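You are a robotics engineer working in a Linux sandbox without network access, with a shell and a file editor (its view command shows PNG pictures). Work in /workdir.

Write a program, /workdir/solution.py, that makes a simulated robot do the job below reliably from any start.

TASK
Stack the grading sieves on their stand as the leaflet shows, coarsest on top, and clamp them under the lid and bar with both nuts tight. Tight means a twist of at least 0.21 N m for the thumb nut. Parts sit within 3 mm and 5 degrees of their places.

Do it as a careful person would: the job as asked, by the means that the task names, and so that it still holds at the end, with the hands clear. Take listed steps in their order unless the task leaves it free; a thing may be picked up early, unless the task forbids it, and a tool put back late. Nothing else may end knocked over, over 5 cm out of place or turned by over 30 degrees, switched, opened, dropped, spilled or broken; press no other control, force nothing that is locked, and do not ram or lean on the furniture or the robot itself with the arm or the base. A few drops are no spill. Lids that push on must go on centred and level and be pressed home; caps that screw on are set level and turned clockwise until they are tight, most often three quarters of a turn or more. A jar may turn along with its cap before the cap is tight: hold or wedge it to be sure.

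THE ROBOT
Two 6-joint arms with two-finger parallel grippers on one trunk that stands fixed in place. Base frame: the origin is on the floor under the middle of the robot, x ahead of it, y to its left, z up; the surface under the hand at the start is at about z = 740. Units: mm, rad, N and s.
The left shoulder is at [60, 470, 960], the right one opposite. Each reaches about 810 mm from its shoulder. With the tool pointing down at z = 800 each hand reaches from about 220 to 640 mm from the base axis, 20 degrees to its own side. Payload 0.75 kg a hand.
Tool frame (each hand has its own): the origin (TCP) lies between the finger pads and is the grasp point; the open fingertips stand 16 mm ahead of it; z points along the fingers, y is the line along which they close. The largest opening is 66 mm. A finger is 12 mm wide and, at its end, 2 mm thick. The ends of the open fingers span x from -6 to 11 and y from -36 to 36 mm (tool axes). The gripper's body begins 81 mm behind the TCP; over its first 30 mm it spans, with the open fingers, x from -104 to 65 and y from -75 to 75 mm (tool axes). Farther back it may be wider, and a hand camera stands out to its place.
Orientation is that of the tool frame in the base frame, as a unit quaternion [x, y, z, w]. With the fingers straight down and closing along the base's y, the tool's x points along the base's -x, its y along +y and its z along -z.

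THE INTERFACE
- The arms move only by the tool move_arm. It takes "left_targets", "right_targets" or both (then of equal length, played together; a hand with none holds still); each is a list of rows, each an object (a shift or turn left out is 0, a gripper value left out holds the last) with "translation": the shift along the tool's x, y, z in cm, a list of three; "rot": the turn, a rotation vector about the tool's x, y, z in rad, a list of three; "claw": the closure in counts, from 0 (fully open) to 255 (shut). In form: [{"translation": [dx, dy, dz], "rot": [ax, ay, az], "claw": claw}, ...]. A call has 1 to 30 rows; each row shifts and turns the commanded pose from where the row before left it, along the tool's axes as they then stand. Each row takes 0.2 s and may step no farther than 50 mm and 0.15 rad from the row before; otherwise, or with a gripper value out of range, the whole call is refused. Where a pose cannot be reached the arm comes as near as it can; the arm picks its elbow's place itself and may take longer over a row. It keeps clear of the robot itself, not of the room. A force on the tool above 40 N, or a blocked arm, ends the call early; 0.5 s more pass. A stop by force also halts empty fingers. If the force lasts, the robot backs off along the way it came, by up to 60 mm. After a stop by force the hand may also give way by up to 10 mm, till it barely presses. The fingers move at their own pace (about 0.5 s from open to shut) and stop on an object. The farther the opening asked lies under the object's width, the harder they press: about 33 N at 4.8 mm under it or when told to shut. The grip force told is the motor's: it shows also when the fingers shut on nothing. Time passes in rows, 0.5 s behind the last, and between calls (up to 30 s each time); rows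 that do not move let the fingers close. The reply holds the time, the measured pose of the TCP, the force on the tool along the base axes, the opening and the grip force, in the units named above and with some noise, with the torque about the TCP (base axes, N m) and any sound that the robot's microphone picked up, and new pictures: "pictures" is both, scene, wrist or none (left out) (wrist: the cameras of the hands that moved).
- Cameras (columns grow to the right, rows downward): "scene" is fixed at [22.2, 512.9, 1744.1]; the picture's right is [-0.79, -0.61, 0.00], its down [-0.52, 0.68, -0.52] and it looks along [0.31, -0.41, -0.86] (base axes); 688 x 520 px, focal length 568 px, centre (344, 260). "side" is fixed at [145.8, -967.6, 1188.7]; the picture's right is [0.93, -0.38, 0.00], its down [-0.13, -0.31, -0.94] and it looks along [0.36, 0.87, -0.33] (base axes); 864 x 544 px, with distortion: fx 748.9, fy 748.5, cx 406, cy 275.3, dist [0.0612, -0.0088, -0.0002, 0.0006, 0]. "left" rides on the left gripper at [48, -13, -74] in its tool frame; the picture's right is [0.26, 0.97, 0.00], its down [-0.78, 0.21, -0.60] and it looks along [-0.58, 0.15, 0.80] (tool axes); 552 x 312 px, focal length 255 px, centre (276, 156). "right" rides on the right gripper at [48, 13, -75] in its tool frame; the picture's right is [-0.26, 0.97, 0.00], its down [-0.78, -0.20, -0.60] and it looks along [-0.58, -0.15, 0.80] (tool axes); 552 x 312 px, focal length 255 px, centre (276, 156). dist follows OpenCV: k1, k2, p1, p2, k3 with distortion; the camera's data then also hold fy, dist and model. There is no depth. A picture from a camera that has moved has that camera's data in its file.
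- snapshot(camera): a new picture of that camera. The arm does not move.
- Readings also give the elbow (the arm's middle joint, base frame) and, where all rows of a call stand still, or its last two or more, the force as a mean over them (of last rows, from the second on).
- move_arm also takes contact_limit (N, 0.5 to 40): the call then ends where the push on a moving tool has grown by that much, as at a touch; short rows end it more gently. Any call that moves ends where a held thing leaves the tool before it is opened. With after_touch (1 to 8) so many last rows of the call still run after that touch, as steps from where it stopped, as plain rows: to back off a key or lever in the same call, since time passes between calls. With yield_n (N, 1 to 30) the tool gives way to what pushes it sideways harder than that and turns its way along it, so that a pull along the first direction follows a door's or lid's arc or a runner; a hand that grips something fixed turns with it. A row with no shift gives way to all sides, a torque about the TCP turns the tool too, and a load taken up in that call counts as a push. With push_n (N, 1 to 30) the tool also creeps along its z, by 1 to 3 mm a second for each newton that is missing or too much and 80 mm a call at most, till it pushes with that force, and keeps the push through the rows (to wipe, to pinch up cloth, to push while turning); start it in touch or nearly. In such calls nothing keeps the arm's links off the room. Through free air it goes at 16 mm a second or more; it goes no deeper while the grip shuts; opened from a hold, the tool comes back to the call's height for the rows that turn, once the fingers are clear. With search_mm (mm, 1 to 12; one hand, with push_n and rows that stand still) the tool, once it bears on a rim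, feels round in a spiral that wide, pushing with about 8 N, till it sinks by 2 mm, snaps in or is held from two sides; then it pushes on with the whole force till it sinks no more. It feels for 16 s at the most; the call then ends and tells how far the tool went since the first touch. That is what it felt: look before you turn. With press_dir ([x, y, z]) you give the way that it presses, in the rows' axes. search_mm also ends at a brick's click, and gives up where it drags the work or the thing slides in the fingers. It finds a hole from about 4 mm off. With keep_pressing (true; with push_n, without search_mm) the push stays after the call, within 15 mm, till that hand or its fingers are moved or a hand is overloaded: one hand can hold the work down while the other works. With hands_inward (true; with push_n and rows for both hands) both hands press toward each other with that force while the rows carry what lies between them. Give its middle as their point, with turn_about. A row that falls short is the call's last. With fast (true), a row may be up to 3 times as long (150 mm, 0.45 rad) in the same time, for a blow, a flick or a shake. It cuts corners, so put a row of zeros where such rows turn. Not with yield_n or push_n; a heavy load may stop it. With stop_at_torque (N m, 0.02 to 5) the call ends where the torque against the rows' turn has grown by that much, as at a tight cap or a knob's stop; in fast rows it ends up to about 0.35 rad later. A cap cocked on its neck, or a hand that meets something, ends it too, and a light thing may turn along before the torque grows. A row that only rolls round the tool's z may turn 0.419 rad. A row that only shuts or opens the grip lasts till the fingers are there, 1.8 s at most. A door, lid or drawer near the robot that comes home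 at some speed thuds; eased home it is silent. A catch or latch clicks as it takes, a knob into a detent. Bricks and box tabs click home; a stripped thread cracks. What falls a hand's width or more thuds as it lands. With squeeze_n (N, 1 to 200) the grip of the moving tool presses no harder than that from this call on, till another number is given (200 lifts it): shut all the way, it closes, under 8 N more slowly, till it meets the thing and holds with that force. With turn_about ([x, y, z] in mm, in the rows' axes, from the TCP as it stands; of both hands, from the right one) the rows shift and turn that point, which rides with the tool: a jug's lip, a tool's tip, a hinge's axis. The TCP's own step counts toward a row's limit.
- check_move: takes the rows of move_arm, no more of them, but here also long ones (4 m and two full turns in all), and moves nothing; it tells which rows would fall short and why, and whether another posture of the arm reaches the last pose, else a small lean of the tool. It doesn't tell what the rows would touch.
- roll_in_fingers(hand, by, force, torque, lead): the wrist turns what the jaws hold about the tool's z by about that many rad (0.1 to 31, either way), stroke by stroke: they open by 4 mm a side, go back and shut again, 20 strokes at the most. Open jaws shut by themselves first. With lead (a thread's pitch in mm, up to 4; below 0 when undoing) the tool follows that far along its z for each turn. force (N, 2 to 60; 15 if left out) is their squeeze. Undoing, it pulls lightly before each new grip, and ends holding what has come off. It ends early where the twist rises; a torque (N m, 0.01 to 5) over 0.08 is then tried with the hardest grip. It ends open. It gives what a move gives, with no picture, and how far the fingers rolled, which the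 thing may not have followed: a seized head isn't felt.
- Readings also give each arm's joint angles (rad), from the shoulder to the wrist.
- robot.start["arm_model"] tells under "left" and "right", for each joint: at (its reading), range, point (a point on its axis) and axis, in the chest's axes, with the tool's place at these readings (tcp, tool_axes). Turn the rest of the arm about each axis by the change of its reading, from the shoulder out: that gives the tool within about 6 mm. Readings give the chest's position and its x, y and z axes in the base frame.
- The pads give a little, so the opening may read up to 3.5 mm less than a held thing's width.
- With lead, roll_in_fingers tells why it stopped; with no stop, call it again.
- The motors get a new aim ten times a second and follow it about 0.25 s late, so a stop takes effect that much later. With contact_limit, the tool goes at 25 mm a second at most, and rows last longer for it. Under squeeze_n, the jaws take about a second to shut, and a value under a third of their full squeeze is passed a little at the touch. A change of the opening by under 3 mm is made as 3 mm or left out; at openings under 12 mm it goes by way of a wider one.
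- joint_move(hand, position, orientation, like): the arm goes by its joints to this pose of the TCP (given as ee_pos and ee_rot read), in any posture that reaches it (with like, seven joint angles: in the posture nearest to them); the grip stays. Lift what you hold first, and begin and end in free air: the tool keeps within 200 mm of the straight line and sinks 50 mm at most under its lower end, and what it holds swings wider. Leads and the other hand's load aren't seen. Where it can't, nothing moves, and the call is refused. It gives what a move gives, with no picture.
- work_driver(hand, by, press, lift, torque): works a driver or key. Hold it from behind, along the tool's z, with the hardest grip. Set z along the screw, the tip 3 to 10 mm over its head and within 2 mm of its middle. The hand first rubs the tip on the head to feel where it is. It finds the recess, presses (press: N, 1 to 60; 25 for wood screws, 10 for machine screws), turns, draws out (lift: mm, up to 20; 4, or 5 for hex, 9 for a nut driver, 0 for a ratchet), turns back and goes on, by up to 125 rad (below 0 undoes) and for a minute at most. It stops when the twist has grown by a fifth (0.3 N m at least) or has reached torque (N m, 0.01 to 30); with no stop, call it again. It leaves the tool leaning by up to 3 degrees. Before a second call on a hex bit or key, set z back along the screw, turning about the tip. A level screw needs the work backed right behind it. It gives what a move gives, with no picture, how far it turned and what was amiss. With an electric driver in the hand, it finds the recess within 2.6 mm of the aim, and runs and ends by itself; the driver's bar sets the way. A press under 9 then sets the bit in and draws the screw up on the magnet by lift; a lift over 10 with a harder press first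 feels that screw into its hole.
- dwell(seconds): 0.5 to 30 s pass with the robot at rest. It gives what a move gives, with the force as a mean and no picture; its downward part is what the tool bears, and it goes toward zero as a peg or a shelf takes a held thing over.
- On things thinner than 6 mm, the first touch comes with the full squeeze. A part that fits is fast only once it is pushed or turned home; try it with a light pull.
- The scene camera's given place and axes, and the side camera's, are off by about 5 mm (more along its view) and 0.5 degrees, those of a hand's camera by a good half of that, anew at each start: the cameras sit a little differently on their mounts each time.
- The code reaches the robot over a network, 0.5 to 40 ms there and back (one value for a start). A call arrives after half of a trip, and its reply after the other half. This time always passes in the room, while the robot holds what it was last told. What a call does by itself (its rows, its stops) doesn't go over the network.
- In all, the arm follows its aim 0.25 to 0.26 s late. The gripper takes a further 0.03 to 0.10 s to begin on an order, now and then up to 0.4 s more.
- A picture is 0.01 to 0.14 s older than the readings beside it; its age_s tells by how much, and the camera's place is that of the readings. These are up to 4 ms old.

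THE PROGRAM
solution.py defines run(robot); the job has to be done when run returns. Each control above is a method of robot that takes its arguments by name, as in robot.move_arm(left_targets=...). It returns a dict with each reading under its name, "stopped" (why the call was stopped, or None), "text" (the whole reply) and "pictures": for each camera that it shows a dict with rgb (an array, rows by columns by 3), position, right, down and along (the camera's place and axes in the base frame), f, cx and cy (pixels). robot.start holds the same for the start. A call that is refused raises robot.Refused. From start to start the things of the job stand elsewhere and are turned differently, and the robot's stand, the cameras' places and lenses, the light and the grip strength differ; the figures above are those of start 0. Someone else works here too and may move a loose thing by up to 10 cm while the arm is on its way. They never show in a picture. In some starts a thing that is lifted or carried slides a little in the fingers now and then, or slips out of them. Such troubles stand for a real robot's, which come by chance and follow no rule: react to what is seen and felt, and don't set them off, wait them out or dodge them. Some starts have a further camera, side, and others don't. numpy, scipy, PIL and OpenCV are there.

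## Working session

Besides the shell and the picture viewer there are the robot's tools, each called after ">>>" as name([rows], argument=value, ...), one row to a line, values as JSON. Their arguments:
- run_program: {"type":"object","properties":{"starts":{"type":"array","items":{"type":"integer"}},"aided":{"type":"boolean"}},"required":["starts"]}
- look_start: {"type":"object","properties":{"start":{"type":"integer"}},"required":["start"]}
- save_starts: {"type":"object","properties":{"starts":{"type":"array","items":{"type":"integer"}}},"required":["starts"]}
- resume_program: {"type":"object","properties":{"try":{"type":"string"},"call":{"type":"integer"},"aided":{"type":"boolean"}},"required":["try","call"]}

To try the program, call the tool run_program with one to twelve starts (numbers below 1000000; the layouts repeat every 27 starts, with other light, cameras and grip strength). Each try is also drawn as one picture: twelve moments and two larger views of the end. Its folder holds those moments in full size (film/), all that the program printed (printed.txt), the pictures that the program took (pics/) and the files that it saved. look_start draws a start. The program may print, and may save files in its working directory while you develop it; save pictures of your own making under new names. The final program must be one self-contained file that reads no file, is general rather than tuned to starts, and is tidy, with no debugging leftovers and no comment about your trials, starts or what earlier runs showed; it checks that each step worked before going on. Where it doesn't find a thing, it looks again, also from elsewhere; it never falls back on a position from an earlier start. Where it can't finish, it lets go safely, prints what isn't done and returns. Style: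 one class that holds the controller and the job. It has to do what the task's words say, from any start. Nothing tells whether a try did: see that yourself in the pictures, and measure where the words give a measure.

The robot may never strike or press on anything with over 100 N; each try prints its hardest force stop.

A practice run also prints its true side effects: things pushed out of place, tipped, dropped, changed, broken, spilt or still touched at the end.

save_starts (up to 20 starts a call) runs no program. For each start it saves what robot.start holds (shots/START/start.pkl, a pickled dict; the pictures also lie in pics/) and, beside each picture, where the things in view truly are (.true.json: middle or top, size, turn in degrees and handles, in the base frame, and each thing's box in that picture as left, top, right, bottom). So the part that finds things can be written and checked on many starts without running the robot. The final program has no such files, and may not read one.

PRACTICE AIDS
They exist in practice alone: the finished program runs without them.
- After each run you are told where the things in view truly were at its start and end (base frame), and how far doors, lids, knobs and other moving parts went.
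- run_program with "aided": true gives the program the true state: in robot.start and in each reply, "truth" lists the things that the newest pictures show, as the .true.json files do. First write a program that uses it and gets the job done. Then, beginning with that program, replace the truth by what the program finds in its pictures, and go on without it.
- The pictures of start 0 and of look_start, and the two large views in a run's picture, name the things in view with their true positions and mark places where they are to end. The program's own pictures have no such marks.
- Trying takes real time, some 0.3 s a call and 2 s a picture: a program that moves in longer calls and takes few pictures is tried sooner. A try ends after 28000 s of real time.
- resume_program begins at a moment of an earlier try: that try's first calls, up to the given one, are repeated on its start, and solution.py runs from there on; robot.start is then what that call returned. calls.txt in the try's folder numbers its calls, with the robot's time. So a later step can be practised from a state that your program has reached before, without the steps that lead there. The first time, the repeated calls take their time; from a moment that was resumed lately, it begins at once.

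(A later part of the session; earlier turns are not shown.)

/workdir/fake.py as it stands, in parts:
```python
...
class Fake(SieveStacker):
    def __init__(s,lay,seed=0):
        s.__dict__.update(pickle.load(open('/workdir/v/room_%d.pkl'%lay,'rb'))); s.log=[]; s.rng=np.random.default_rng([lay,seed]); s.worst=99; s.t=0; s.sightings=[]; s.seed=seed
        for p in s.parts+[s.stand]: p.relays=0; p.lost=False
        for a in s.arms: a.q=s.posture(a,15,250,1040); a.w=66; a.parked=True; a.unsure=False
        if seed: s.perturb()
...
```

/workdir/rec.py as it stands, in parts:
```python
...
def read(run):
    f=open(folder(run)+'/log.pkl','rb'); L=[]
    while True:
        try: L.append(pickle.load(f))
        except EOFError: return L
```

```bash
cd /workdir; export OMP_NUM_THREADS=1; python - <<'E'
s=open('fake.py').read()
s=s.replace("s.log=[]; s.rng","s.now={'left_ft_force':[0,0,0],'right_ft_force':[0,0,0]}; s.log=[]; s.rng")
open('fake.py','w').write(s)
E
(python fake.py $(seq 0 13) > f1.txt 2>&1 &  python fake.py $(seq 14 26) > f2.txt 2>&1; wait); cat f1.txt f2.txt | cut -c1-330
```

```text
0 ok yel:r0/0>450,-512 fir:r20/2>546,-266 sec:l0/0>390,202 pullr pulll STAND[397   8]/85(524) | 1293s cpu27
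1 ok pur:l0/0>336,220 yel:r0/0>420,-182 sec:r0/1>504,-284 pullr pulll STAND[380  23]/56(528) | 1152s cpu30
2 ok pan:r0/0>522,-302 sec:r10/1>396,-176 fir:l0/0>426,184 pullr pulll STAND[367  16]/69(509) | 1208s cpu32
3 ok sec:l0/0>456,334 fir:l10/2>234,-74 pulll STAND[367  24]/50(526) | 1115s cpu17
4 ok sec:r20/2>546,-284 pulll pullr STAND[364  20]/90(518) | 1148s cpu12
5 ok red:l0/0>414,196 pan:r0/0>462,-200 sec:l0/1>342,4 sec:r0/1>528,-272 pulll STAND[401  20]/69(529) gre:l-30/2 fir:l-10/4 | 1210s cpu29
6 ok pan:l0/0>384,226 fir:r10/1>420,-152 pullr pulll STAND[381  28]/60(521) sec:l10/6 | 1210s cpu22
7 ok ora:l0/0>414,298 pan:l0/0>510,370 bar:r0/0>450,-62 bar:l20/4>444,472 lid:r42/7>444,76 lid:l0/0>576,646 fir:l0/1>378,208 sec:l10/2>576,436 pulll STAND[447 131]/50(521) blu:r0/0>498,-62 blu:l42/8>492,406 yel:r48/10>570,34 yel:l30/4 fir:l-10/3 | 1622s cpu53
8 ok pan:r0/0>420,-200 fir:r30/3>546,-524 pulll pullr STAND[391  -6]/108(530) gre:l-30/2 fir:r-10/1 | 1102s cpu22
9 ok STAND[517 237]/66(522) blu:r0/0>408,-20 yel:l30/2 lid:r30/2>444,64 | 991s cpu11
10 ok fir:r0/1>450,-302 pullr pulll STAND[378  25]/66(518) sec:l10/5 | 1056s cpu14
11 ok yel:l0/0>372,304 bar:r0/1>402,-2 bar:l0/1>420,646 lid:r10/1>354,16 lid:l0/0>570,658 pullr pulll STAND[414 117]/50(512) pan:r0/0>438,-68 pan:l30/2>612,196 blu:r0/0>438,-68 blu:l30/2>576,232 | 1482s cpu44
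12 ok pan:l0/0>486,394 bar:r0/1>360,-26 lid:r20/1>312,58 lid:l0/0>498,586 fir:l0/0>330,250 pulll STAND[361  92]/-174(525) pur:l-10/2 blu:r-10/3 yel:r30/2 bar:l30/4 sec:l0/7>432,406 | 1321s cpu37
13 ok ora:l0/0>342,220 fir:r0/1>438,-464 pullr pulll STAND[372  21]/56(524) | 1127s cpu21
14 ok bar:l30/5>606,502 lid:r42/6>402,88 lid:l0/0>414,460 fir:l0/0>384,340 sec:l0/0>510,472 pulll STAND[417 173]/3(519) pan:l-30/5 blu:r0/0>438,-14 yel:r30/2>438,-14 | 1355s cpu34
15 ok pulll STAND[362  79]/-177(538) pan:r-10/2 pur:l-10/2 blu:r-10/2 gre:l-10/2 yel:r30/2 lid:r0/0>384,-56 lid:l-30/5 bar:l30/2 | 1047s cpu10
16 ok pan:l0/0>438,508 bar:r0/0>390,-14 bar:l0/0>384,16 lid:r10/1>414,-98 lid:l30/2>600,538 pulll STAND[454 182]/36(513) blu:r-30/2>414,-98 blu:l-30/7 yel:r20/1>414,-98 yel:l30/2 | 1289s cpu38
17 ok pan:r0/0>402,-146 sec:r30/3>534,-242 fir:l0/0>390,268 pulll pullr STAND[353  37]/-90(525) | 1265s cpu27
18 ok bar:r0/0>432,-80 bar:r0/0>426,-50 lid:r10/1>606,-248 lid:r10/1>570,-242 fir:l0/1>468,376 sec:l0/1>528,376 pulll STAND[419 211]/-9(508) blu:r10/1>396,64 yel:r30/2>474,64 lid:r20/1>402,58 | 1451s cpu67
19 ok fir:r20/1>558,-392 pulll pullr STAND[392 -11]/89(528) sec:l20/1>534,370 | 1165s cpu17
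20 ok blu:r0/0>402,-350 fir:r30/3>534,-320 pulll pullr STAND[380 -22]/109(518) | 1220s cpu21
21 ok pan:r0/0>390,-188 fir:r20/2>438,-290 pulll pullr STAND[379   4]/83(512) | 1174s cpu22
22 ok pan:r0/0>396,-200 fir:r10/1>444,-314 pullr pulll STAND[368  20]/64(513) | 1202s cpu23
23 ok yel:l0/0>432,256 ora:l0/0>492,370 sec:l30/4>288,-128 pullr pulll STAND[387   1]/81(521) | 1169s cpu24
24 ok ora:l0/0>318,208 bar:r10/2>360,58 lid:r42/7>408,136 lid:l0/0>384,310 fir:l0/1>414,430 pulll STAND[488 218]/55(506) pan:l-10/2 blu:r0/0>396,-26 yel:r20/1>396,-26 | 1276s cpu33
25 ok fir:r30/2>504,-260 pulll pullr STAND[410   0]/-85(534) gre:l-30/2 sec:l-10/1 | 1151s cpu13
26 ok sec:r20/2>426,-272 pulll pullr STAND[401 -11]/98(526) bar:r10/3 | 1076s cpu14
```

```bash
cd /workdir; cp -r src src_026; df -h /workdir | tail -1; du -sh runs
```

```text
/dev/vda        252G   18G   64G  22% /
16G	runs
```

>>> run_program(starts=[61,66,54,55,59,60,62,64,65,67,69,71], aided=true)

```text
start 61: the program ran to its end; ended at 1415 s after 829 calls; force stops 0; side effects: none; picture: runs/027_start61/film.png
truly, at the start (base frame, mm): sieve stand middle [647.0, 113.0, 854.0], turned -98.0 degrees; catch pan middle [446.0, -11.0, 760.0], turned -109.0 degrees; grading sieve middle [451.0, 580.0, 761.0], turned -156.0 degrees; grading sieve middle [541.0, -294.0, 762.0], turned -128.0 degrees; grading sieve middle [595.0, 528.0, 762.0], turned -15.0 degrees; grading sieve middle [663.0, -121.0, 762.0], turned -92.0 degrees; grading sieve middle [429.0, 251.0, 760.0], turned 95.0 degrees; grading sieve middle [638.0, 357.0, 762.0], turned -53.0 degrees; sieve lid middle [736.0, -293.0, 759.0], turned 27.0 degrees; clamp bar middle [426.0, -181.0, 760.0], turned -92.0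 degrees; thumb nut middle [392.0, 159.0, 748.0], turned -4.0 degrees; thumb nut middle [525.0, 116.0, 748.0], turned 109.0 degrees; parts board middle [561.0, -186.0, 747.0], turned -92.0 degrees
truly, at the end (base frame, mm): sieve stand middle [469.0, 135.0, 854.0], turned -135.0 degrees; catch pan middle [470.0, 134.0, 774.0], turned -105.0 degrees; grading sieve middle [470.0, 134.0, 796.0], turned 30.0 degrees; grading sieve middle [470.0, 134.0, 818.0], turned -113.0 degrees; grading sieve middle [470.0, 134.0, 840.0], turned -166.0 degrees; grading sieve middle [470.0, 134.0, 862.0], turned -155.0 degrees; grading sieve middle [470.0, 135.0, 884.0], turned -105.0 degrees; grading sieve middle [470.0, 135.0, 906.0], turned -94.0 degrees; sieve lid middle [470.0, 135.0, 927.0], turned 57.0 degrees; clamp bar middle [469.0, 134.0, 946.0], turned -135.0 degrees; thumb nut middle [419.0, 83.0, 959.0], turned 140.0 degrees; thumb nut middle [520.0, 186.0, 959.0], turned 75.0 degrees; parts board middle [549.0, 427.0, 744.0], turned -86.0 degrees
The sieves are stacked and clamped.
real 2139 s cpu 136 s

start 66: the program ran to its end; ended at 840 s after 507 calls; force stops 0; side effects: none; picture: runs/027_start66/film.png
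truly, at the start (base frame, mm): sieve stand middle [523.0, 103.0, 854.0], turned -17.0 degrees; catch pan middle [326.0, 25.0, 754.0], turned 46.0 degrees; grading sieve middle [420.0, 496.0, 762.0], turned 84.0 degrees; grading sieve middle [422.0, -297.0, 762.0], turned -91.0 degrees; grading sieve middle [599.0, 506.0, 762.0], turned -41.0 degrees; grading sieve middle [495.0, -105.0, 762.0], turned 115.0 degrees; grading sieve middle [399.0, 314.0, 762.0], turned 103.0 degrees; grading sieve middle [566.0, 300.0, 762.0], turned -90.0 degrees; sieve lid middle [645.0, -324.0, 758.0], turned -125.0 degrees; clamp bar middle [324.0, -228.0, 760.0], turned -91.0 degrees; thumb nut middle [291.0, 432.0, 751.0], turned 179.0 degrees; thumb nut middle [347.0, 136.0, 748.0], turned 53.0 degrees; parts board middle [459.0, -230.0, 747.0], turned -91.0 degrees; parts board middle [466.0, 368.0, 744.0], turned -90.0 degrees
truly, at the end (base frame, mm): sieve stand middle [348.0, 89.0, 854.0], turned 5.0 degrees; catch pan middle [348.0, 89.0, 774.0], turned 44.0 degrees; grading sieve middle [348.0, 90.0, 796.0], turned 82.0 degrees; grading sieve middle [348.0, 90.0, 818.0], turned 98.0 degrees; grading sieve middle [347.0, 90.0, 840.0], turned -114.0 degrees; grading sieve middle [347.0, 90.0, 862.0], turned -168.0 degrees; grading sieve middle [347.0, 90.0, 884.0], turned -37.0 degrees; grading sieve middle [348.0, 90.0, 906.0], turned 127.0 degrees; sieve lid middle [348.0, 89.0, 927.0], turned -120.0 degrees; clamp bar middle [397.0, -21.0, 745.0], turned 180.0 degrees; thumb nut middle [291.0, 432.0, 751.0], turned 180.0 degrees; thumb nut middle [334.0, 249.0, 756.0], turned 37.0 degrees; parts board middle [466.0, 368.0, 744.0], turned -90.0 degrees; parts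 board middle [459.0, -230.0, 747.0], turned -91.0 degrees
Setback: the orange was not at its place
Setback: there is no way to move the bar
Setback: there is no way to move the bar
Setback: there is no way to move the bar
Setback: there is no way to move the bar
Setback: there is no way to move the bar
Not done: the bar is not in place; the first nut is not in place; the second nut is not in place; the first nut is not tight; the second nut is not tight
real 1203 s cpu 103 s

start 54: the program ran to its end; ended at 1242 s after 729 calls; force stops 0; side effects: none; picture: runs/027_start54/film.png
truly, at the start (base frame, mm): sieve stand middle [564.0, 32.0, 854.0], turned -87.0 degrees; catch pan middle [457.0, -235.0, 762.0], turned -88.0 degrees; grading sieve middle [368.0, 417.0, 762.0], turned -130.0 degrees; grading sieve middle [461.0, -371.0, 762.0], turned -88.0 degrees; grading sieve middle [648.0, 412.0, 762.0], turned 162.0 degrees; grading sieve middle [403.0, -69.0, 754.0], turned -35.0 degrees; grading sieve middle [468.0, 258.0, 762.0], turned -89.0 degrees; grading sieve middle [603.0, 260.0, 762.0], turned -89.0 degrees; sieve lid middle [646.0, -412.0, 760.0], turned 40.0 degrees; clamp bar middle [359.0, -306.0, 760.0], turned -88.0 degrees; thumb nut middle [443.0, 108.0, 748.0], turned -97.0 degrees; thumb nut middle [428.0, 38.0, 748.0], turned -37.0 degrees; parts board middle [494.0, -302.0, 747.0], turned -88.0 degrees; parts board middle [502.0, 326.0, 744.0], turned -89.0 degrees
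truly, at the end (base frame, mm): sieve stand middle [396.0, 5.0, 854.0], turned -85.0 degrees; catch pan middle [396.0, 5.0, 774.0], turned 19.0 degrees; grading sieve middle [395.0, 5.0, 796.0], turned 133.0 degrees; grading sieve middle [396.0, 5.0, 818.0], turned 20.0 degrees; grading sieve middle [395.0, 6.0, 840.0], turned 169.0 degrees; grading sieve middle [395.0, 6.0, 862.0], turned -4.0 degrees; grading sieve middle [395.0, 5.0, 884.0], turned 169.0 degrees; grading sieve middle [395.0, 5.0, 906.0], turned -96.0 degrees; sieve lid middle [395.0, 4.0, 927.0], turned 103.0 degrees; clamp bar middle [395.0, 4.0, 946.0], turned -85.0 degrees; thumb nut middle [390.0, 77.0, 959.0], turned 126.0 degrees; thumb nut middle [402.0, -67.0, 959.0], turned -15.0 degrees; parts board middle [494.0, -302.0, 747.0], turned -88.0 degrees; parts board middle [502.0, 326.0, 744.0], turned -89.0 degrees
Setback: the lid slipped out of the fingers
The sieves are stacked and clamped.
real 2064 s cpu 107 s

start 55: the program ran to its end; ended at 1180 s after 693 calls; force stops 0; side effects: none; picture: runs/027_start55/film.png
truly, at the start (base frame, mm): sieve stand middle [552.0, 23.0, 854.0], turned -80.0 degrees; catch pan middle [555.0, -211.0, 762.0], turned -106.0 degrees; grading sieve middle [327.0, 103.0, 754.0], turned -52.0 degrees; grading sieve middle [430.0, -345.0, 762.0], turned -91.0 degrees; grading sieve middle [581.0, 439.0, 762.0], turned -104.0 degrees; grading sieve middle [401.0, -32.0, 754.0], turned -92.0 degrees; grading sieve middle [412.0, 401.0, 762.0], turned 141.0 degrees; grading sieve middle [557.0, 282.0, 762.0], turned -86.0 degrees; sieve lid middle [581.0, -396.0, 760.0], turned 75.0 degrees; clamp bar middle [331.0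, -275.0, 760.0], turned -91.0 degrees; thumb nut middle [414.0, 269.0, 756.0], turned -165.0 degrees; thumb nut middle [293.0, -26.0, 748.0], turned 66.0 degrees; parts board middle [466.0, -277.0, 747.0], turned -91.0 degrees; parts board middle [452.0, 342.0, 744.0], turned -86.0 degrees
truly, at the end (base frame, mm): sieve stand middle [374.0, 40.0, 854.0], turned -132.0 degrees; catch pan middle [374.0, 40.0, 774.0], turned 43.0 degrees; grading sieve middle [375.0, 40.0, 796.0], turned 168.0 degrees; grading sieve middle [375.0, 41.0, 818.0], turned 179.0 degrees; grading sieve middle [376.0, 41.0, 840.0], turned 113.0 degrees; grading sieve middle [376.0, 41.0, 862.0], turned -157.0 degrees; grading sieve middle [376.0, 41.0, 884.0], turned -4.0 degrees; grading sieve middle [375.0, 41.0, 906.0], turned 115.0 degrees; sieve lid middle [375.0, 40.0, 927.0], turned 119.0 degrees; clamp bar middle [374.0, 39.0, 946.0], turned -132.0 degrees; thumb nut middle [423.0, 93.0, 959.0], turned 54.0 degrees; thumb nut middle [325.0, -13.0, 959.0], turned 66.0 degrees; parts board middle [452.0, 342.0, 744.0], turned -86.0 degrees; parts board middle [466.0, -277.0, 747.0], turned -91.0 degrees
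Setback: the second nut was not at its place
The sieves are stacked and clamped.
real 2078 s cpu 109 s

start 59: the program ran to its end; ended at 1272 s after 770 calls; force stops 0; side effects: none; picture: runs/027_start59/film.png
truly, at the start (base frame, mm): sieve stand middle [551.0, 49.0, 854.0], turned 1.0 degrees; catch pan middle [460.0, -161.0, 762.0], turned -47.0 degrees; grading sieve middle [500.0, 442.0, 762.0], turned -164.0 degrees; grading sieve middle [479.0, -358.0, 762.0], turned -86.0 degrees; grading sieve middle [694.0, 419.0, 761.0], turned -41.0 degrees; grading sieve middle [604.0, -213.0, 762.0], turned -86.0 degrees; grading sieve middle [569.0, 229.0, 762.0], turned 140.0 degrees; grading sieve middle [362.0, 72.0, 754.0], turned -38.0 degrees; sieve lid middle [650.0, -395.0, 760.0], turned 49.0 degrees; clamp bar middle [374.0, -297.0, 760.0], turned -86.0 degrees; thumb nut middle [327.0, 203.0, 748.0], turned -146.0 degrees; thumb nut middle [341.0, 423.0, 749.0], turned -170.0 degrees; parts board middle [509.0, -288.0, 747.0], turned -86.0 degrees; parts board middle [516.0, 318.0, 744.0], turned -90.0 degrees
truly, at the end (base frame, mm): sieve stand middle [393.0, -33.0, 854.0], turned -73.0 degrees; catch pan middle [393.0, -33.0, 774.0], turned 144.0 degrees; grading sieve middle [393.0, -33.0, 796.0], turned 114.0 degrees; grading sieve middle [393.0, -32.0, 818.0], turned 35.0 degrees; grading sieve middle [392.0, -32.0, 840.0], turned -17.0 degrees; grading sieve middle [392.0, -33.0, 862.0], turned -96.0 degrees; grading sieve middle [392.0, -33.0, 884.0], turned 67.0 degrees; grading sieve middle [392.0, -34.0, 906.0], turned 25.0 degrees; sieve lid middle [392.0, -34.0, 927.0], turned 155.0 degrees;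 clamp bar middle [393.0, -34.0, 946.0], turned -73.0 degrees; thumb nut middle [414.0, -102.0, 959.0], turned 150.0 degrees; thumb nut middle [371.0, 35.0, 959.0], turned 108.0 degrees; parts board middle [516.0, 318.0, 744.0], turned -90.0 degrees; parts board middle [509.0, -288.0, 747.0], turned -86.0 degrees
The sieves are stacked and clamped.
real 1990 s cpu 109 s

start 60: the program ran to its end; ended at 1132 s after 658 calls; force stops 0; side effects: none; picture: runs/027_start60/film.png
truly, at the start (base frame, mm): sieve stand middle [544.0, 45.0, 854.0], turned -89.0 degrees; catch pan middle [338.0, 64.0, 754.0], turned -115.0 degrees; grading sieve middle [403.0, 481.0, 762.0], turned -27.0 degrees; grading sieve middle [415.0, -337.0, 762.0], turned -88.0 degrees; grading sieve middle [606.0, 490.0, 762.0], turned 46.0 degrees; grading sieve middle [545.0, -197.0, 762.0], turned -88.0 degrees; grading sieve middle [325.0, 330.0, 762.0], turned 16.0 degrees; grading sieve middle [554.0, 287.0, 762.0], turned -97.0 degrees; sieve lid middle [583.0, -353.0, 760.0], turned -143.0 degrees; clamp bar middle [313.0, -273.0, 760.0], turned -88.0 degrees; thumb nut middle [277.0, 181.0, 748.0], turned 13.0 degrees; thumb nut middle [440.0, -28.0, 748.0], turned 46.0 degrees; parts board middle [448.0, -268.0, 747.0], turned -88.0 degrees; parts board middle [460.0, 330.0, 744.0], turned -87.0 degrees
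truly, at the end (base frame, mm): sieve stand middle [389.0, 41.0, 854.0], turned -127.0 degrees; catch pan middle [389.0, 41.0, 774.0], turned 61.0 degrees; grading sieve middle [389.0, 40.0, 796.0], turned -168.0 degrees; grading sieve middle [389.0, 40.0, 818.0], turned -26.0 degrees; grading sieve middle [388.0, 40.0, 840.0], turned -103.0 degrees; grading sieve middle [388.0, 41.0, 862.0], turned 61.0 degrees; grading sieve middle [388.0, 41.0, 884.0], turned -122.0 degrees; grading sieve middle [389.0, 42.0, 906.0], turned 111.0 degrees; sieve lid middle [389.0, 42.0, 927.0], turned -92.0 degrees; clamp bar middle [389.0, 40.0, 946.0], turned -127.0 degrees; thumb nut middle [433.0, 98.0, 959.0], turned -29.0 degrees; thumb nut middle [346.0, -16.0, 959.0], turned 77.0 degrees; parts board middle [460.0, 330.0, 744.0], turned -87.0 degrees; parts board middle [448.0, -268.0, 747.0], turned -88.0 degrees
The sieves are stacked and clamped.
real 1942 s cpu 93 s

start 62: the program ran to its end; ended at 1114 s after 647 calls; force stops 0; side effects: none; picture: runs/027_start62/film.png
truly, at the start (base frame, mm): sieve stand middle [505.0, -8.0, 854.0], turned -91.0 degrees; catch pan middle [352.0, -41.0, 754.0], turned -108.0 degrees; grading sieve middle [404.0, 473.0, 762.0], turned -5.0 degrees; grading sieve middle [431.0, -350.0, 762.0], turned -90.0 degrees; grading sieve middle [649.0, 368.0, 760.0], turned 102.0 degrees; grading sieve middle [565.0, -235.0, 762.0], turned -139.0 degrees; grading sieve middle [431.0, 250.0, 762.0], turned -90.0 degrees; grading sieve middle [564.0, 210.0, 762.0], turned 42.0 degrees; sieve lid middle [563.0, -390.0, 760.0], turned -111.0 degrees; clamp bar middle [331.0, -282.0, 760.0], turned -90.0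 degrees; thumb nut middle [392.0, 79.0, 748.0], turned 65.0 degrees; thumb nut middle [306.0, 431.0, 756.0], turned -38.0 degrees; parts board middle [466.0, -282.0, 747.0], turned -90.0 degrees; parts board middle [466.0, 318.0, 744.0], turned -90.0 degrees; leaflet middle [751.0, 11.0, 873.0], turned -89.0 degrees
truly, at the end (base frame, mm): sieve stand middle [375.0, -11.0, 854.0], turned -74.0 degrees; catch pan middle [375.0, -11.0, 774.0], turned -126.0 degrees; grading sieve middle [375.0, -10.0, 796.0], turned -88.0 degrees; grading sieve middle [375.0, -10.0, 818.0], turned 33.0 degrees; grading sieve middle [375.0, -10.0, 840.0], turned 111.0 degrees; grading sieve middle [375.0, -10.0, 862.0], turned -71.0 degrees; grading sieve middle [375.0, -10.0, 884.0], turned -178.0 degrees; grading sieve middle [375.0, -9.0, 906.0], turned 61.0 degrees; sieve lid middle [375.0, -9.0, 927.0], turned -6.0 degrees; clamp bar middle [375.0, -12.0, 946.0], turned -74.0 degrees; thumb nut middle [395.0, -80.0, 959.0], turned -42.0 degrees; thumb nut middle [355.0, 58.0, 959.0], turned -73.0 degrees; parts board middle [466.0, -282.0, 747.0], turned -90.0 degrees; parts board middle [466.0, 318.0, 744.0], turned -90.0 degrees
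The sieves are stacked and clamped.
real 1697 s cpu 92 s

start 64: the program ran to its end; ended at 1116 s after 662 calls; force stops 0; side effects: none; picture: runs/027_start64/film.png
truly, at the start (base frame, mm): sieve stand middle [484.0, 23.0, 854.0], turned -133.0 degrees; catch pan middle [411.0, -215.0, 762.0], turned -90.0 degrees; grading sieve middle [310.0, 469.0, 762.0], turned -99.0 degrees; grading sieve middle [404.0, -431.0, 762.0], turned -99.0 degrees; grading sieve middle [507.0, 487.0, 762.0], turned 136.0 degrees; grading sieve middle [546.0, -215.0, 762.0], turned -90.0 degrees; grading sieve middle [429.0, 262.0, 762.0], turned -90.0 degrees; grading sieve middle [589.0, 315.0, 762.0], turned 92.0 degrees; sieve lid middle [589.0, -413.0, 760.0], turned -150.0 degrees; clamp bar middle [311.0, -282.0, 760.0], turned -90.0 degrees; thumb nut middle [298.0, 39.0, 748.0], turned -60.0 degrees; thumb nut middle [288.0, 254.0, 751.0], turned -67.0 degrees; parts board middle [446.0, -283.0, 747.0], turned -90.0 degrees; parts board middle [464.0, 330.0, 744.0], turned -90.0 degrees; leaflet middle [746.0, 18.0, 873.0], turned -90.0 degrees
truly, at the end (base frame, mm): sieve stand middle [386.0, 40.0, 854.0], turned -129.0 degrees; catch pan middle [386.0, 40.0, 774.0], turned 122.0 degrees; grading sieve middle [386.0, 40.0, 796.0], turned 125.0 degrees; grading sieve middle [385.0, 40.0, 818.0], turned 160.0 degrees; grading sieve middle [385.0, 40.0, 840.0], turned -6.0 degrees; grading sieve middle [385.0, 40.0, 862.0], turned -40.0 degrees; grading sieve middle [385.0, 40.0, 884.0], turned 126.0 degrees; grading sieve middle [385.0, 39.0, 906.0], turned 67.0 degrees; sieve lid middle [385.0, 40.0, 927.0], turned -98.0 degrees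; clamp bar middle [386.0, 38.0, 946.0], turned -129.0 degrees; thumb nut middle [341.0, -17.0, 959.0], turned -166.0 degrees; thumb nut middle [431.0, 96.0, 959.0], turned -167.0 degrees; parts board middle [464.0, 330.0, 744.0], turned -90.0 degrees; parts board middle [446.0, -283.0, 747.0], turned -90.0 degrees
The sieves are stacked and clamped.
real 1775 s cpu 83 s

start 65: the program ran to its end; ended at 1534 s after 917 calls; force stops 0; side effects: none; picture: runs/027_start65/film.png
truly, at the start (base frame, mm): sieve stand middle [557.0, 110.0, 854.0], turned -79.0 degrees; catch pan middle [464.0, -131.0, 762.0], turned -86.0 degrees; grading sieve middle [472.0, 498.0, 762.0], turned -87.0 degrees; grading sieve middle [491.0, -340.0, 762.0], turned -175.0 degrees; grading sieve middle [649.0, 532.0, 762.0], turned 84.0 degrees; grading sieve middle [395.0, 112.0, 754.0], turned 72.0 degrees; grading sieve middle [479.0, 362.0, 762.0], turned -87.0 degrees; grading sieve middle [614.0, 369.0, 762.0], turned -87.0 degrees; sieve lid middle [637.0, -290.0, 760.0], turned 159.0 degrees; clamp bar middle [369.0, -205.0, 760.0], turned -86.0 degrees; thumb nut middle [379.0, 530.0, 756.0], turned -45.0 degrees; thumb nut middle [384.0, 467.0, 756.0], turned -13.0 degrees; parts board middle [504.0, -197.0, 747.0], turned -86.0 degrees; parts board middle [510.0, 431.0, 744.0], turned -87.0 degrees
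truly, at the end (base frame, mm): sieve stand middle [422.0, 105.0, 854.0], turned -140.0 degrees; catch pan middle [422.0, 105.0, 774.0], turned 12.0 degrees; grading sieve middle [422.0, 106.0, 796.0], turned 77.0 degrees; grading sieve middle [422.0, 105.0, 818.0], turned 129.0 degrees; grading sieve middle [422.0, 105.0, 840.0], turned 43.0 degrees; grading sieve middle [421.0, 105.0, 862.0], turned -66.0 degrees; grading sieve middle [421.0, 106.0, 884.0], turned 122.0 degrees; grading sieve middle [422.0, 106.0, 906.0], turned 117.0 degrees; sieve lid middle [422.0, 106.0, 927.0], turned 170.0 degrees; clamp bar middle [422.0, 105.0, 946.0], turned -140.0 degrees; thumb nut middle [366.0, 59.0, 959.0], turned -12.0 degrees; thumb nut middle [477.0, 151.0, 959.0], turned -54.0 degrees; parts board middle [510.0, 431.0, 744.0], turned -87.0 degrees; parts board middle [504.0, -197.0, 747.0], turned -86.0 degrees
Setback: the bar does not go over the stud
Setback: the bar does not go over the stud
The sieves are stacked and clamped.
real 2463 s cpu 133 s

start 67: the program ran to its end; ended at 1205 s after 703 calls; force stops 0; side effects: none; picture: runs/027_start67/film.png
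truly, at the start (base frame, mm): sieve stand middle [482.0, 40.0, 854.0], turned -90.0 degrees; catch pan middle [424.0, -204.0, 762.0], turned -94.0 degrees; grading sieve middle [357.0, 465.0, 762.0], turned 100.0 degrees; grading sieve middle [414.0, -339.0, 762.0], turned -94.0 degrees; grading sieve middle [597.0, 460.0, 762.0], turned -152.0 degrees; grading sieve middle [567.0, -158.0, 762.0], turned 145.0 degrees; grading sieve middle [338.0, 94.0, 754.0], turned 98.0 degrees; grading sieve middle [552.0, 260.0, 762.0], turned -94.0 degrees; sieve lid middle [565.0, -319.0, 760.0], turned 49.0 degrees; clamp bar middle [319.0, -264.0, 760.0], turned -94.0 degrees; thumb nut middle [302.0, 331.0, 756.0], turned 147.0 degrees; thumb nut middle [344.0, -67.0, 748.0], turned -85.0 degrees; parts board middle [454.0, -274.0, 747.0], turned -94.0 degrees; parts board middle [456.0, 334.0, 744.0], turned -94.0 degrees; leaflet middle [751.0, 7.0, 873.0], turned -89.0 degrees
truly, at the end (base frame, mm): sieve stand middle [373.0, 40.0, 854.0], turned -125.0 degrees; catch pan middle [374.0, 40.0, 774.0], turned -39.0 degrees; grading sieve middle [374.0, 40.0, 796.0], turned -33.0 degrees; grading sieve middle [375.0, 40.0, 818.0], turned -41.0 degrees; grading sieve middle [375.0, 40.0, 840.0], turned 71.0 degrees; grading sieve middle [375.0, 40.0, 862.0], turned 164.0 degrees; grading sieve middle [375.0, 40.0, 884.0], turned -70.0 degrees; grading sieve middle [374.0, 41.0, 906.0], turned -109.0 degrees; sieve lid middle [374.0, 41.0, 927.0], turned 101.0 degrees; clamp bar middle [373.0, 40.0, 946.0], turned -125.0 degrees; thumb nut middle [415.0, 99.0, 959.0], turned 61.0 degrees; thumb nut middle [332.0, -19.0, 959.0], turned -51.0 degrees; parts board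 middle [456.0, 334.0, 744.0], turned -94.0 degrees; parts board middle [454.0, -274.0, 747.0], turned -94.0 degrees
Setback: the right arm cannot reach that far
Setback: the first nut was not at its place
The sieves are stacked and clamped.
real 1946 s cpu 103 s

start 69: the program ran to its end; ended at 1181 s after 697 calls; force stops 0; side effects: none; picture: runs/027_start69/film.png
truly, at the start (base frame, mm): sieve stand middle [510.0, 100.0, 854.0], turned -21.0 degrees; catch pan middle [406.0, -99.0, 762.0], turned -90.0 degrees; grading sieve middle [425.0, 535.0, 762.0], turned -89.0 degrees; grading sieve middle [431.0, -288.0, 762.0], turned -93.0 degrees; grading sieve middle [590.0, 610.0, 761.0], turned -40.0 degrees; grading sieve middle [541.0, -98.0, 762.0], turned -90.0 degrees; grading sieve middle [410.0, 299.0, 762.0], turned -96.0 degrees; grading sieve middle [615.0, 432.0, 762.0], turned 93.0 degrees; sieve lid middle [572.0, -301.0, 760.0], turned 2.0 degrees; clamp bar middle [307.0, -168.0, 760.0], turned -90.0 degrees; thumb nut middle [298.0, 534.0, 756.0], turned -44.0 degrees; thumb nut middle [348.0, 202.0, 748.0], turned 18.0 degrees; parts board middle [464.0, 444.0, 744.0], turned -89.0 degrees; parts board middle [442.0, -167.0, 747.0], turned -90.0 degrees; leaflet middle [754.0, 118.0, 873.0], turned -92.0 degrees
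truly, at the end (base frame, mm): sieve stand middle [348.0, 100.0, 854.0], turned -1.0 degrees; catch pan middle [349.0, 100.0, 774.0], turned 21.0 degrees; grading sieve middle [349.0, 100.0, 796.0], turned -104.0 degrees; grading sieve middle [349.0, 100.0, 818.0], turned 84.0 degrees; grading sieve middle [349.0, 101.0, 840.0], turned -44.0 degrees; grading sieve middle [349.0, 101.0, 862.0], turned 28.0 degrees; grading sieve middle [349.0, 102.0, 884.0], turned 122.0 degrees; grading sieve middle [350.0, 102.0, 906.0], turned -54.0 degrees; sieve lid middle [350.0, 101.0, 927.0], turned 1.0 degrees; clamp bar middle [349.0, 100.0, 946.0], turned 179.0 degrees; thumb nut middle [276.0, 101.0, 959.0], turned 127.0 degrees; thumb nut middle [420.0, 99.0, 959.0], turned -34.0 degrees; parts board middle [464.0, 444.0, 744.0], turned -89.0 degrees; parts board middle [442.0, -167.0, 747.0], turned -90.0 degrees
Setback: the purple was not at its place
The sieves are stacked and clamped.
real 1932 s cpu 100 s

start 71: the program ran to its end; ended at 1159 s after 703 calls; force stops 0; side effects: none; picture: runs/027_start71/film.png
truly, at the start (base frame, mm): sieve stand middle [517.0, 30.0, 854.0], turned -173.0 degrees; catch pan middle [330.0, -12.0, 754.0], turned -122.0 degrees; grading sieve middle [377.0, 511.0, 762.0], turned 6.0 degrees; grading sieve middle [421.0, -296.0, 762.0], turned -91.0 degrees; grading sieve middle [517.0, 519.0, 762.0], turned 26.0 degrees; grading sieve middle [539.0, -142.0, 762.0], turned -57.0 degrees; grading sieve middle [316.0, 308.0, 762.0], turned 84.0 degrees; grading sieve middle [519.0, 313.0, 762.0], turned -119.0 degrees; sieve lid middle [599.0, -345.0, 760.0], turned 126.0 degrees; clamp bar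 middle [323.0, -226.0, 760.0], turned -91.0 degrees; thumb nut middle [269.0, 153.0, 748.0], turned -119.0 degrees; thumb nut middle [329.0, 167.0, 748.0], turned -130.0 degrees; parts board middle [458.0, -229.0, 747.0], turned -91.0 degrees; parts board middle [450.0, 380.0, 744.0], turned -89.0 degrees
truly, at the end (base frame, mm): sieve stand middle [353.0, 39.0, 854.0], turned 89.0 degrees; catch pan middle [354.0, 40.0, 774.0], turned -55.0 degrees; grading sieve middle [354.0, 40.0, 796.0], turned -103.0 degrees; grading sieve middle [355.0, 40.0, 818.0], turned 13.0 degrees; grading sieve middle [355.0, 40.0, 840.0], turned -73.0 degrees; grading sieve middle [355.0, 40.0, 862.0], turned -11.0 degrees; grading sieve middle [355.0, 40.0, 884.0], turned 2.0 degrees; grading sieve middle [355.0, 40.0, 906.0], turned 159.0 degrees; sieve lid middle [355.0, 39.0, 927.0], turned -144.0 degrees; clamp bar middle [353.0, 39.0, 946.0], turned -91.0 degrees; thumb nut middle [351.0, -33.0, 959.0], turned 83.0 degrees; thumb nut middle [355.0, 111.0, 959.0], turned -165.0 degrees; parts board middle [450.0, 380.0, 744.0], turned -89.0 degrees; parts board middle [458.0, -229.0, 747.0], turned -91.0 degrees
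The sieves are stacked and clamped.
real 2144 s cpu 104 s
```

```bash
cd /workdir && ls && wc -l src/*.py job.py && cat solution.py && cat rec.py
```

```text
__pycache__
build.py
cal9.pkl
cal9b.pkl
dev.py
e1.py
e2.py
e3.py
ed.py
exp_body.py
exp_stroke.py
exp_survey.py
f1.txt
f2.txt
fake.py
film.py
fit0.py
job.py
off.py
p1.py
p2.py
p3.py
p4.py
p5.py
p6.py
p7.py
pics
rec.py
rel.py
runs
shots
solution.py
src
src_022
src_025
src_026
start0
sv.py
t1.py
t10.py
t11.py
t12.py
t13.py
t14.py
t15.py
t16.py
t17.py
t18.py
t2.py
t21.py
t22.py
t23.py
t24.py
t25.py
t26.py
t27.py
t28.py
t29.py
t3.py
t30.py
t31.py
t32.py
t33.py
t34.py
t35.py
t36.py
t37.py
t38.py
t39.py
t4.py
t40.py
t41.py
t42.py
t43.py
t44.py
t45.py
t46.py
t47.py
t48.py
t49.py
t5.py
t50.py
t51.py
t52.py
t53.py
t6.py
t7.py
t8.py
t9.py
tools.py
tr.sh
v
vt.py
   128 src/a_kin.py
   304 src/b_shapes.py
   203 src/c_motion.py
   353 src/d_vision.py
   181 src/e_plan.py
   217 src/f_handle.py
   167 src/g_stand.py
   385 src/h_job.py
  1938 job.py
  3876 total
import sys; sys.path.insert(0,'/workdir')
import rec
def run(robot): rec.run(robot)
"""development recorder: runs a copy of the job, pickles every call, traces methods, saves checkpoints"""
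import pickle, shutil, importlib.util, time, traceback, glob, numpy as np, zlib, os
np.set_printoptions(suppress=True,precision=1,linewidth=220)
class Recorder:
    def __init__(s,robot,n=0):
        s.robot=robot; s.start=robot.start; s.Refused=robot.Refused; s.f=open('log.pkl','wb'); s.n=n; s.truth=[]; s.note=lambda *a:None; s.dump(('start',{},robot.start))
    def dump(s,x):
        pickle.dump(x,s.f); s.f.flush()
        if isinstance(x[2],dict) and x[2].get('truth'): s.truth=x[2]['truth']
    def __getattr__(s,name):
        def call(**kw):
            s.n+=1
            try: r=getattr(s.robot,name)(**kw)
            except s.Refused as e: s.dump((name,kw,str(e))); s.note('REFUSED',e); raise
            s.dump((name,kw,r))
            if r.get('stopped'): s.note('STOPPED',r['stopped'])
            snd=[l for l in r.get('text','').split('\n') if 'sound' in l.lower() or 'heard' in l.lower()]
            if snd: s.note('SOUND',*snd)
            return r
        return call
def module(path):
    spec=importlib.util.spec_from_file_location('job',path); m=importlib.util.module_from_spec(spec); spec.loader.exec_module(m); return m
HALF=dict(sieve=14.5,pan=14.5,lid=12.5,bar=5,nut=8,stand=114.5,studs=114.5,tip=0)
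def versus(T,part,pose):
    c=pose.place+HALF[part.kind]*pose.axes[:,2]; T=[t for t in T if t['name'].split()[-1]==part.kind.replace('studs','stand')]
    if not T: return ''
    t=min(T,key=lambda t:np.linalg.norm(t['centre']-c)); return ' err%s T%s/%s'%(c-t['centre'],t.get('tilt'),t.get('yaw'))
def short(x):
    if isinstance(x,np.ndarray): return str(x) if x.shape==(3,) else ''
    if isinstance(x,(float,np.floating)): return '%.2f'%x
    if isinstance(x,(bool,np.bool_,int,str)): return str(x)
    if hasattr(x,'lean'): return 'plan(%s lean %.0f strain %.1f)'%(x.arm.name,np.degrees(x.lean),x.strain)
    return getattr(x,'name','')
TRACE='centre best_sight see_tip hunt find_stack centre_camera survey find take let_go set_down shift see_stand pull draw_stand nest slip_on feel sway mount tighten stroke recover travel settle check_hold sight set_fingers locate see_support bring grasp set_aside misfit roll'.split()
CHECK='survey shift pull draw_stand mount tighten bring'.split()
T0=time.time()
def instrument(m,job,R):
    out=open('trace.txt','w'); depth=[0]; quiet=[0]
    def note(*a): print('%4d %6.1f'%(R.n,job.now['t']),' '*depth[0],*a,file=out,flush=True)
    R.note=note; m.note=note
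    def wrap(name,f):
        def g(self,*a,**k):
            args=' '.join(filter(None,map(short,a)))
            if name not in('sight','settle','set_fingers','travel','locate','check_hold','misfit','roll','stroke',"feel",'hunt','best_sight') and not quiet[0]: note(name,args)
            depth[0]+=1; quiet[0]+=name in('survey','locate','best_sight'); n0=R.n
            try: r=f(self,*a,**k)
            except Exception as e:
                if not getattr(e,'seen',0): note('!!',name,repr(e)); e.seen=1
                raise
            finally: depth[0]-=1; quiet[0]-=name in('survey','locate','best_sight')
            if not quiet[0]:
                if name in('sight','best_sight'):
                    if name=='best_sight': a=(r.view if r else a[0][0],a[1],a[2][len(a[2])//2])
                    note(name,a[1].name,'NONE' if r is None else '%s d%s t%.1f y%.1f m%.2f s%.2f'%(r.place,r.place-a[2].place,np.degrees(m.tilt(r.axes)),np.degrees(m.heading(r.axes[:,0])),r.match,r.share)+versus(R.truth,a[1],r))
                    pickle.dump((R.n,a[1].name,a[1].kind,a[0].eye,a[0].axes,zlib.compress(a[0].free.tobytes()),(a[2].place,a[2].axes),r and (r.place,r.axes)),open('sights.pkl','ab'))
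                elif name=='settle':
                    tcp,tool=self.pose(a[0]); pt=a[5] if len(a)>5 else np.zeros(3); note('settle',r,R.n-n0,'miss',a[1]+a[2]@pt-tcp-tool@pt,np.degrees(m.to_vector(a[2]@tool.T)),'F',np.array(self.now[a[0].name+'_ft_force']))
                elif name=='travel': note('travel',a[0].name,self.pose(a[0])[0],'miss',m.forward(*a[:2])[0]-self.pose(a[0])[0])
                elif name=='check_hold': note('held',self.held.place,np.degrees(m.to_vector(self.held.axes@np.diag([-1,1,-1.]))),'w',self.opening(self.held.arm))
                elif name=="feel": note("feel",a[1],self.held_pose().place-self.seat(self.held.part),'F',np.array(self.now[a[0].name+'_ft_force']))
                elif name=='centre_camera': note('camera',a[0].error[6:9])
                elif name=='misfit': note('misfit',a[0].name,'%.1f'%r[0],r[1],a[1].place-a[2])
                elif name=='roll' and a[1]>0: note('roll',r,'q%.2f'%self.reading(a[0])[5],'M',self.now[a[0].name+'_moment'],'w',self.opening(a[0]))
                elif name in('set_fingers','locate','stroke'): note(name,args,'->',short(r))
            if name in CHECK:
                pickle.dump({k:v for k,v in vars(self).items() if k not in('robot','now')},open('state_%d.pkl'%R.n,'wb')); note('checkpoint',name,'real %.0f'%(time.time()-T0))
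            return r
        return g
    for name in TRACE:
        if hasattr(m.SieveStacker,name): setattr(m.SieveStacker,name,wrap(name,getattr(m.SieveStacker,name)))
def run(robot,do=None,resume=None):
    shutil.copy('/workdir/job.py','job.py'); t=time.time(); c=time.process_time(); m=module('job.py'); R=Recorder(robot,resume[1] if resume else 0)
    if resume:
        job=m.SieveStacker.__new__(m.SieveStacker); job.__dict__.update(pickle.load(open(folder(resume[0])+'/state_%d.pkl'%resume[1],'rb'))); job.robot,job.now=R,R.start
    else: job=m.SieveStacker(R)
    instrument(m,job,R)
    try: do(job,m) if do else job.work()
    except Exception: print(traceback.format_exc()[-700:])
    print('real %.0f s cpu %.0f s'%(time.time()-t,time.process_time()-c))
def folder(run): return f'/workdir/runs/{run}' if os.path.isdir(f'/workdir/runs/{run}') else sorted(glob.glob(f'/workdir/runs/{run}*'))[-1]
def read(run):
    f=open(folder(run)+'/log.pkl','rb'); L=[]
    while True:
        try: L.append(pickle.load(f))
        except EOFError: return L
```

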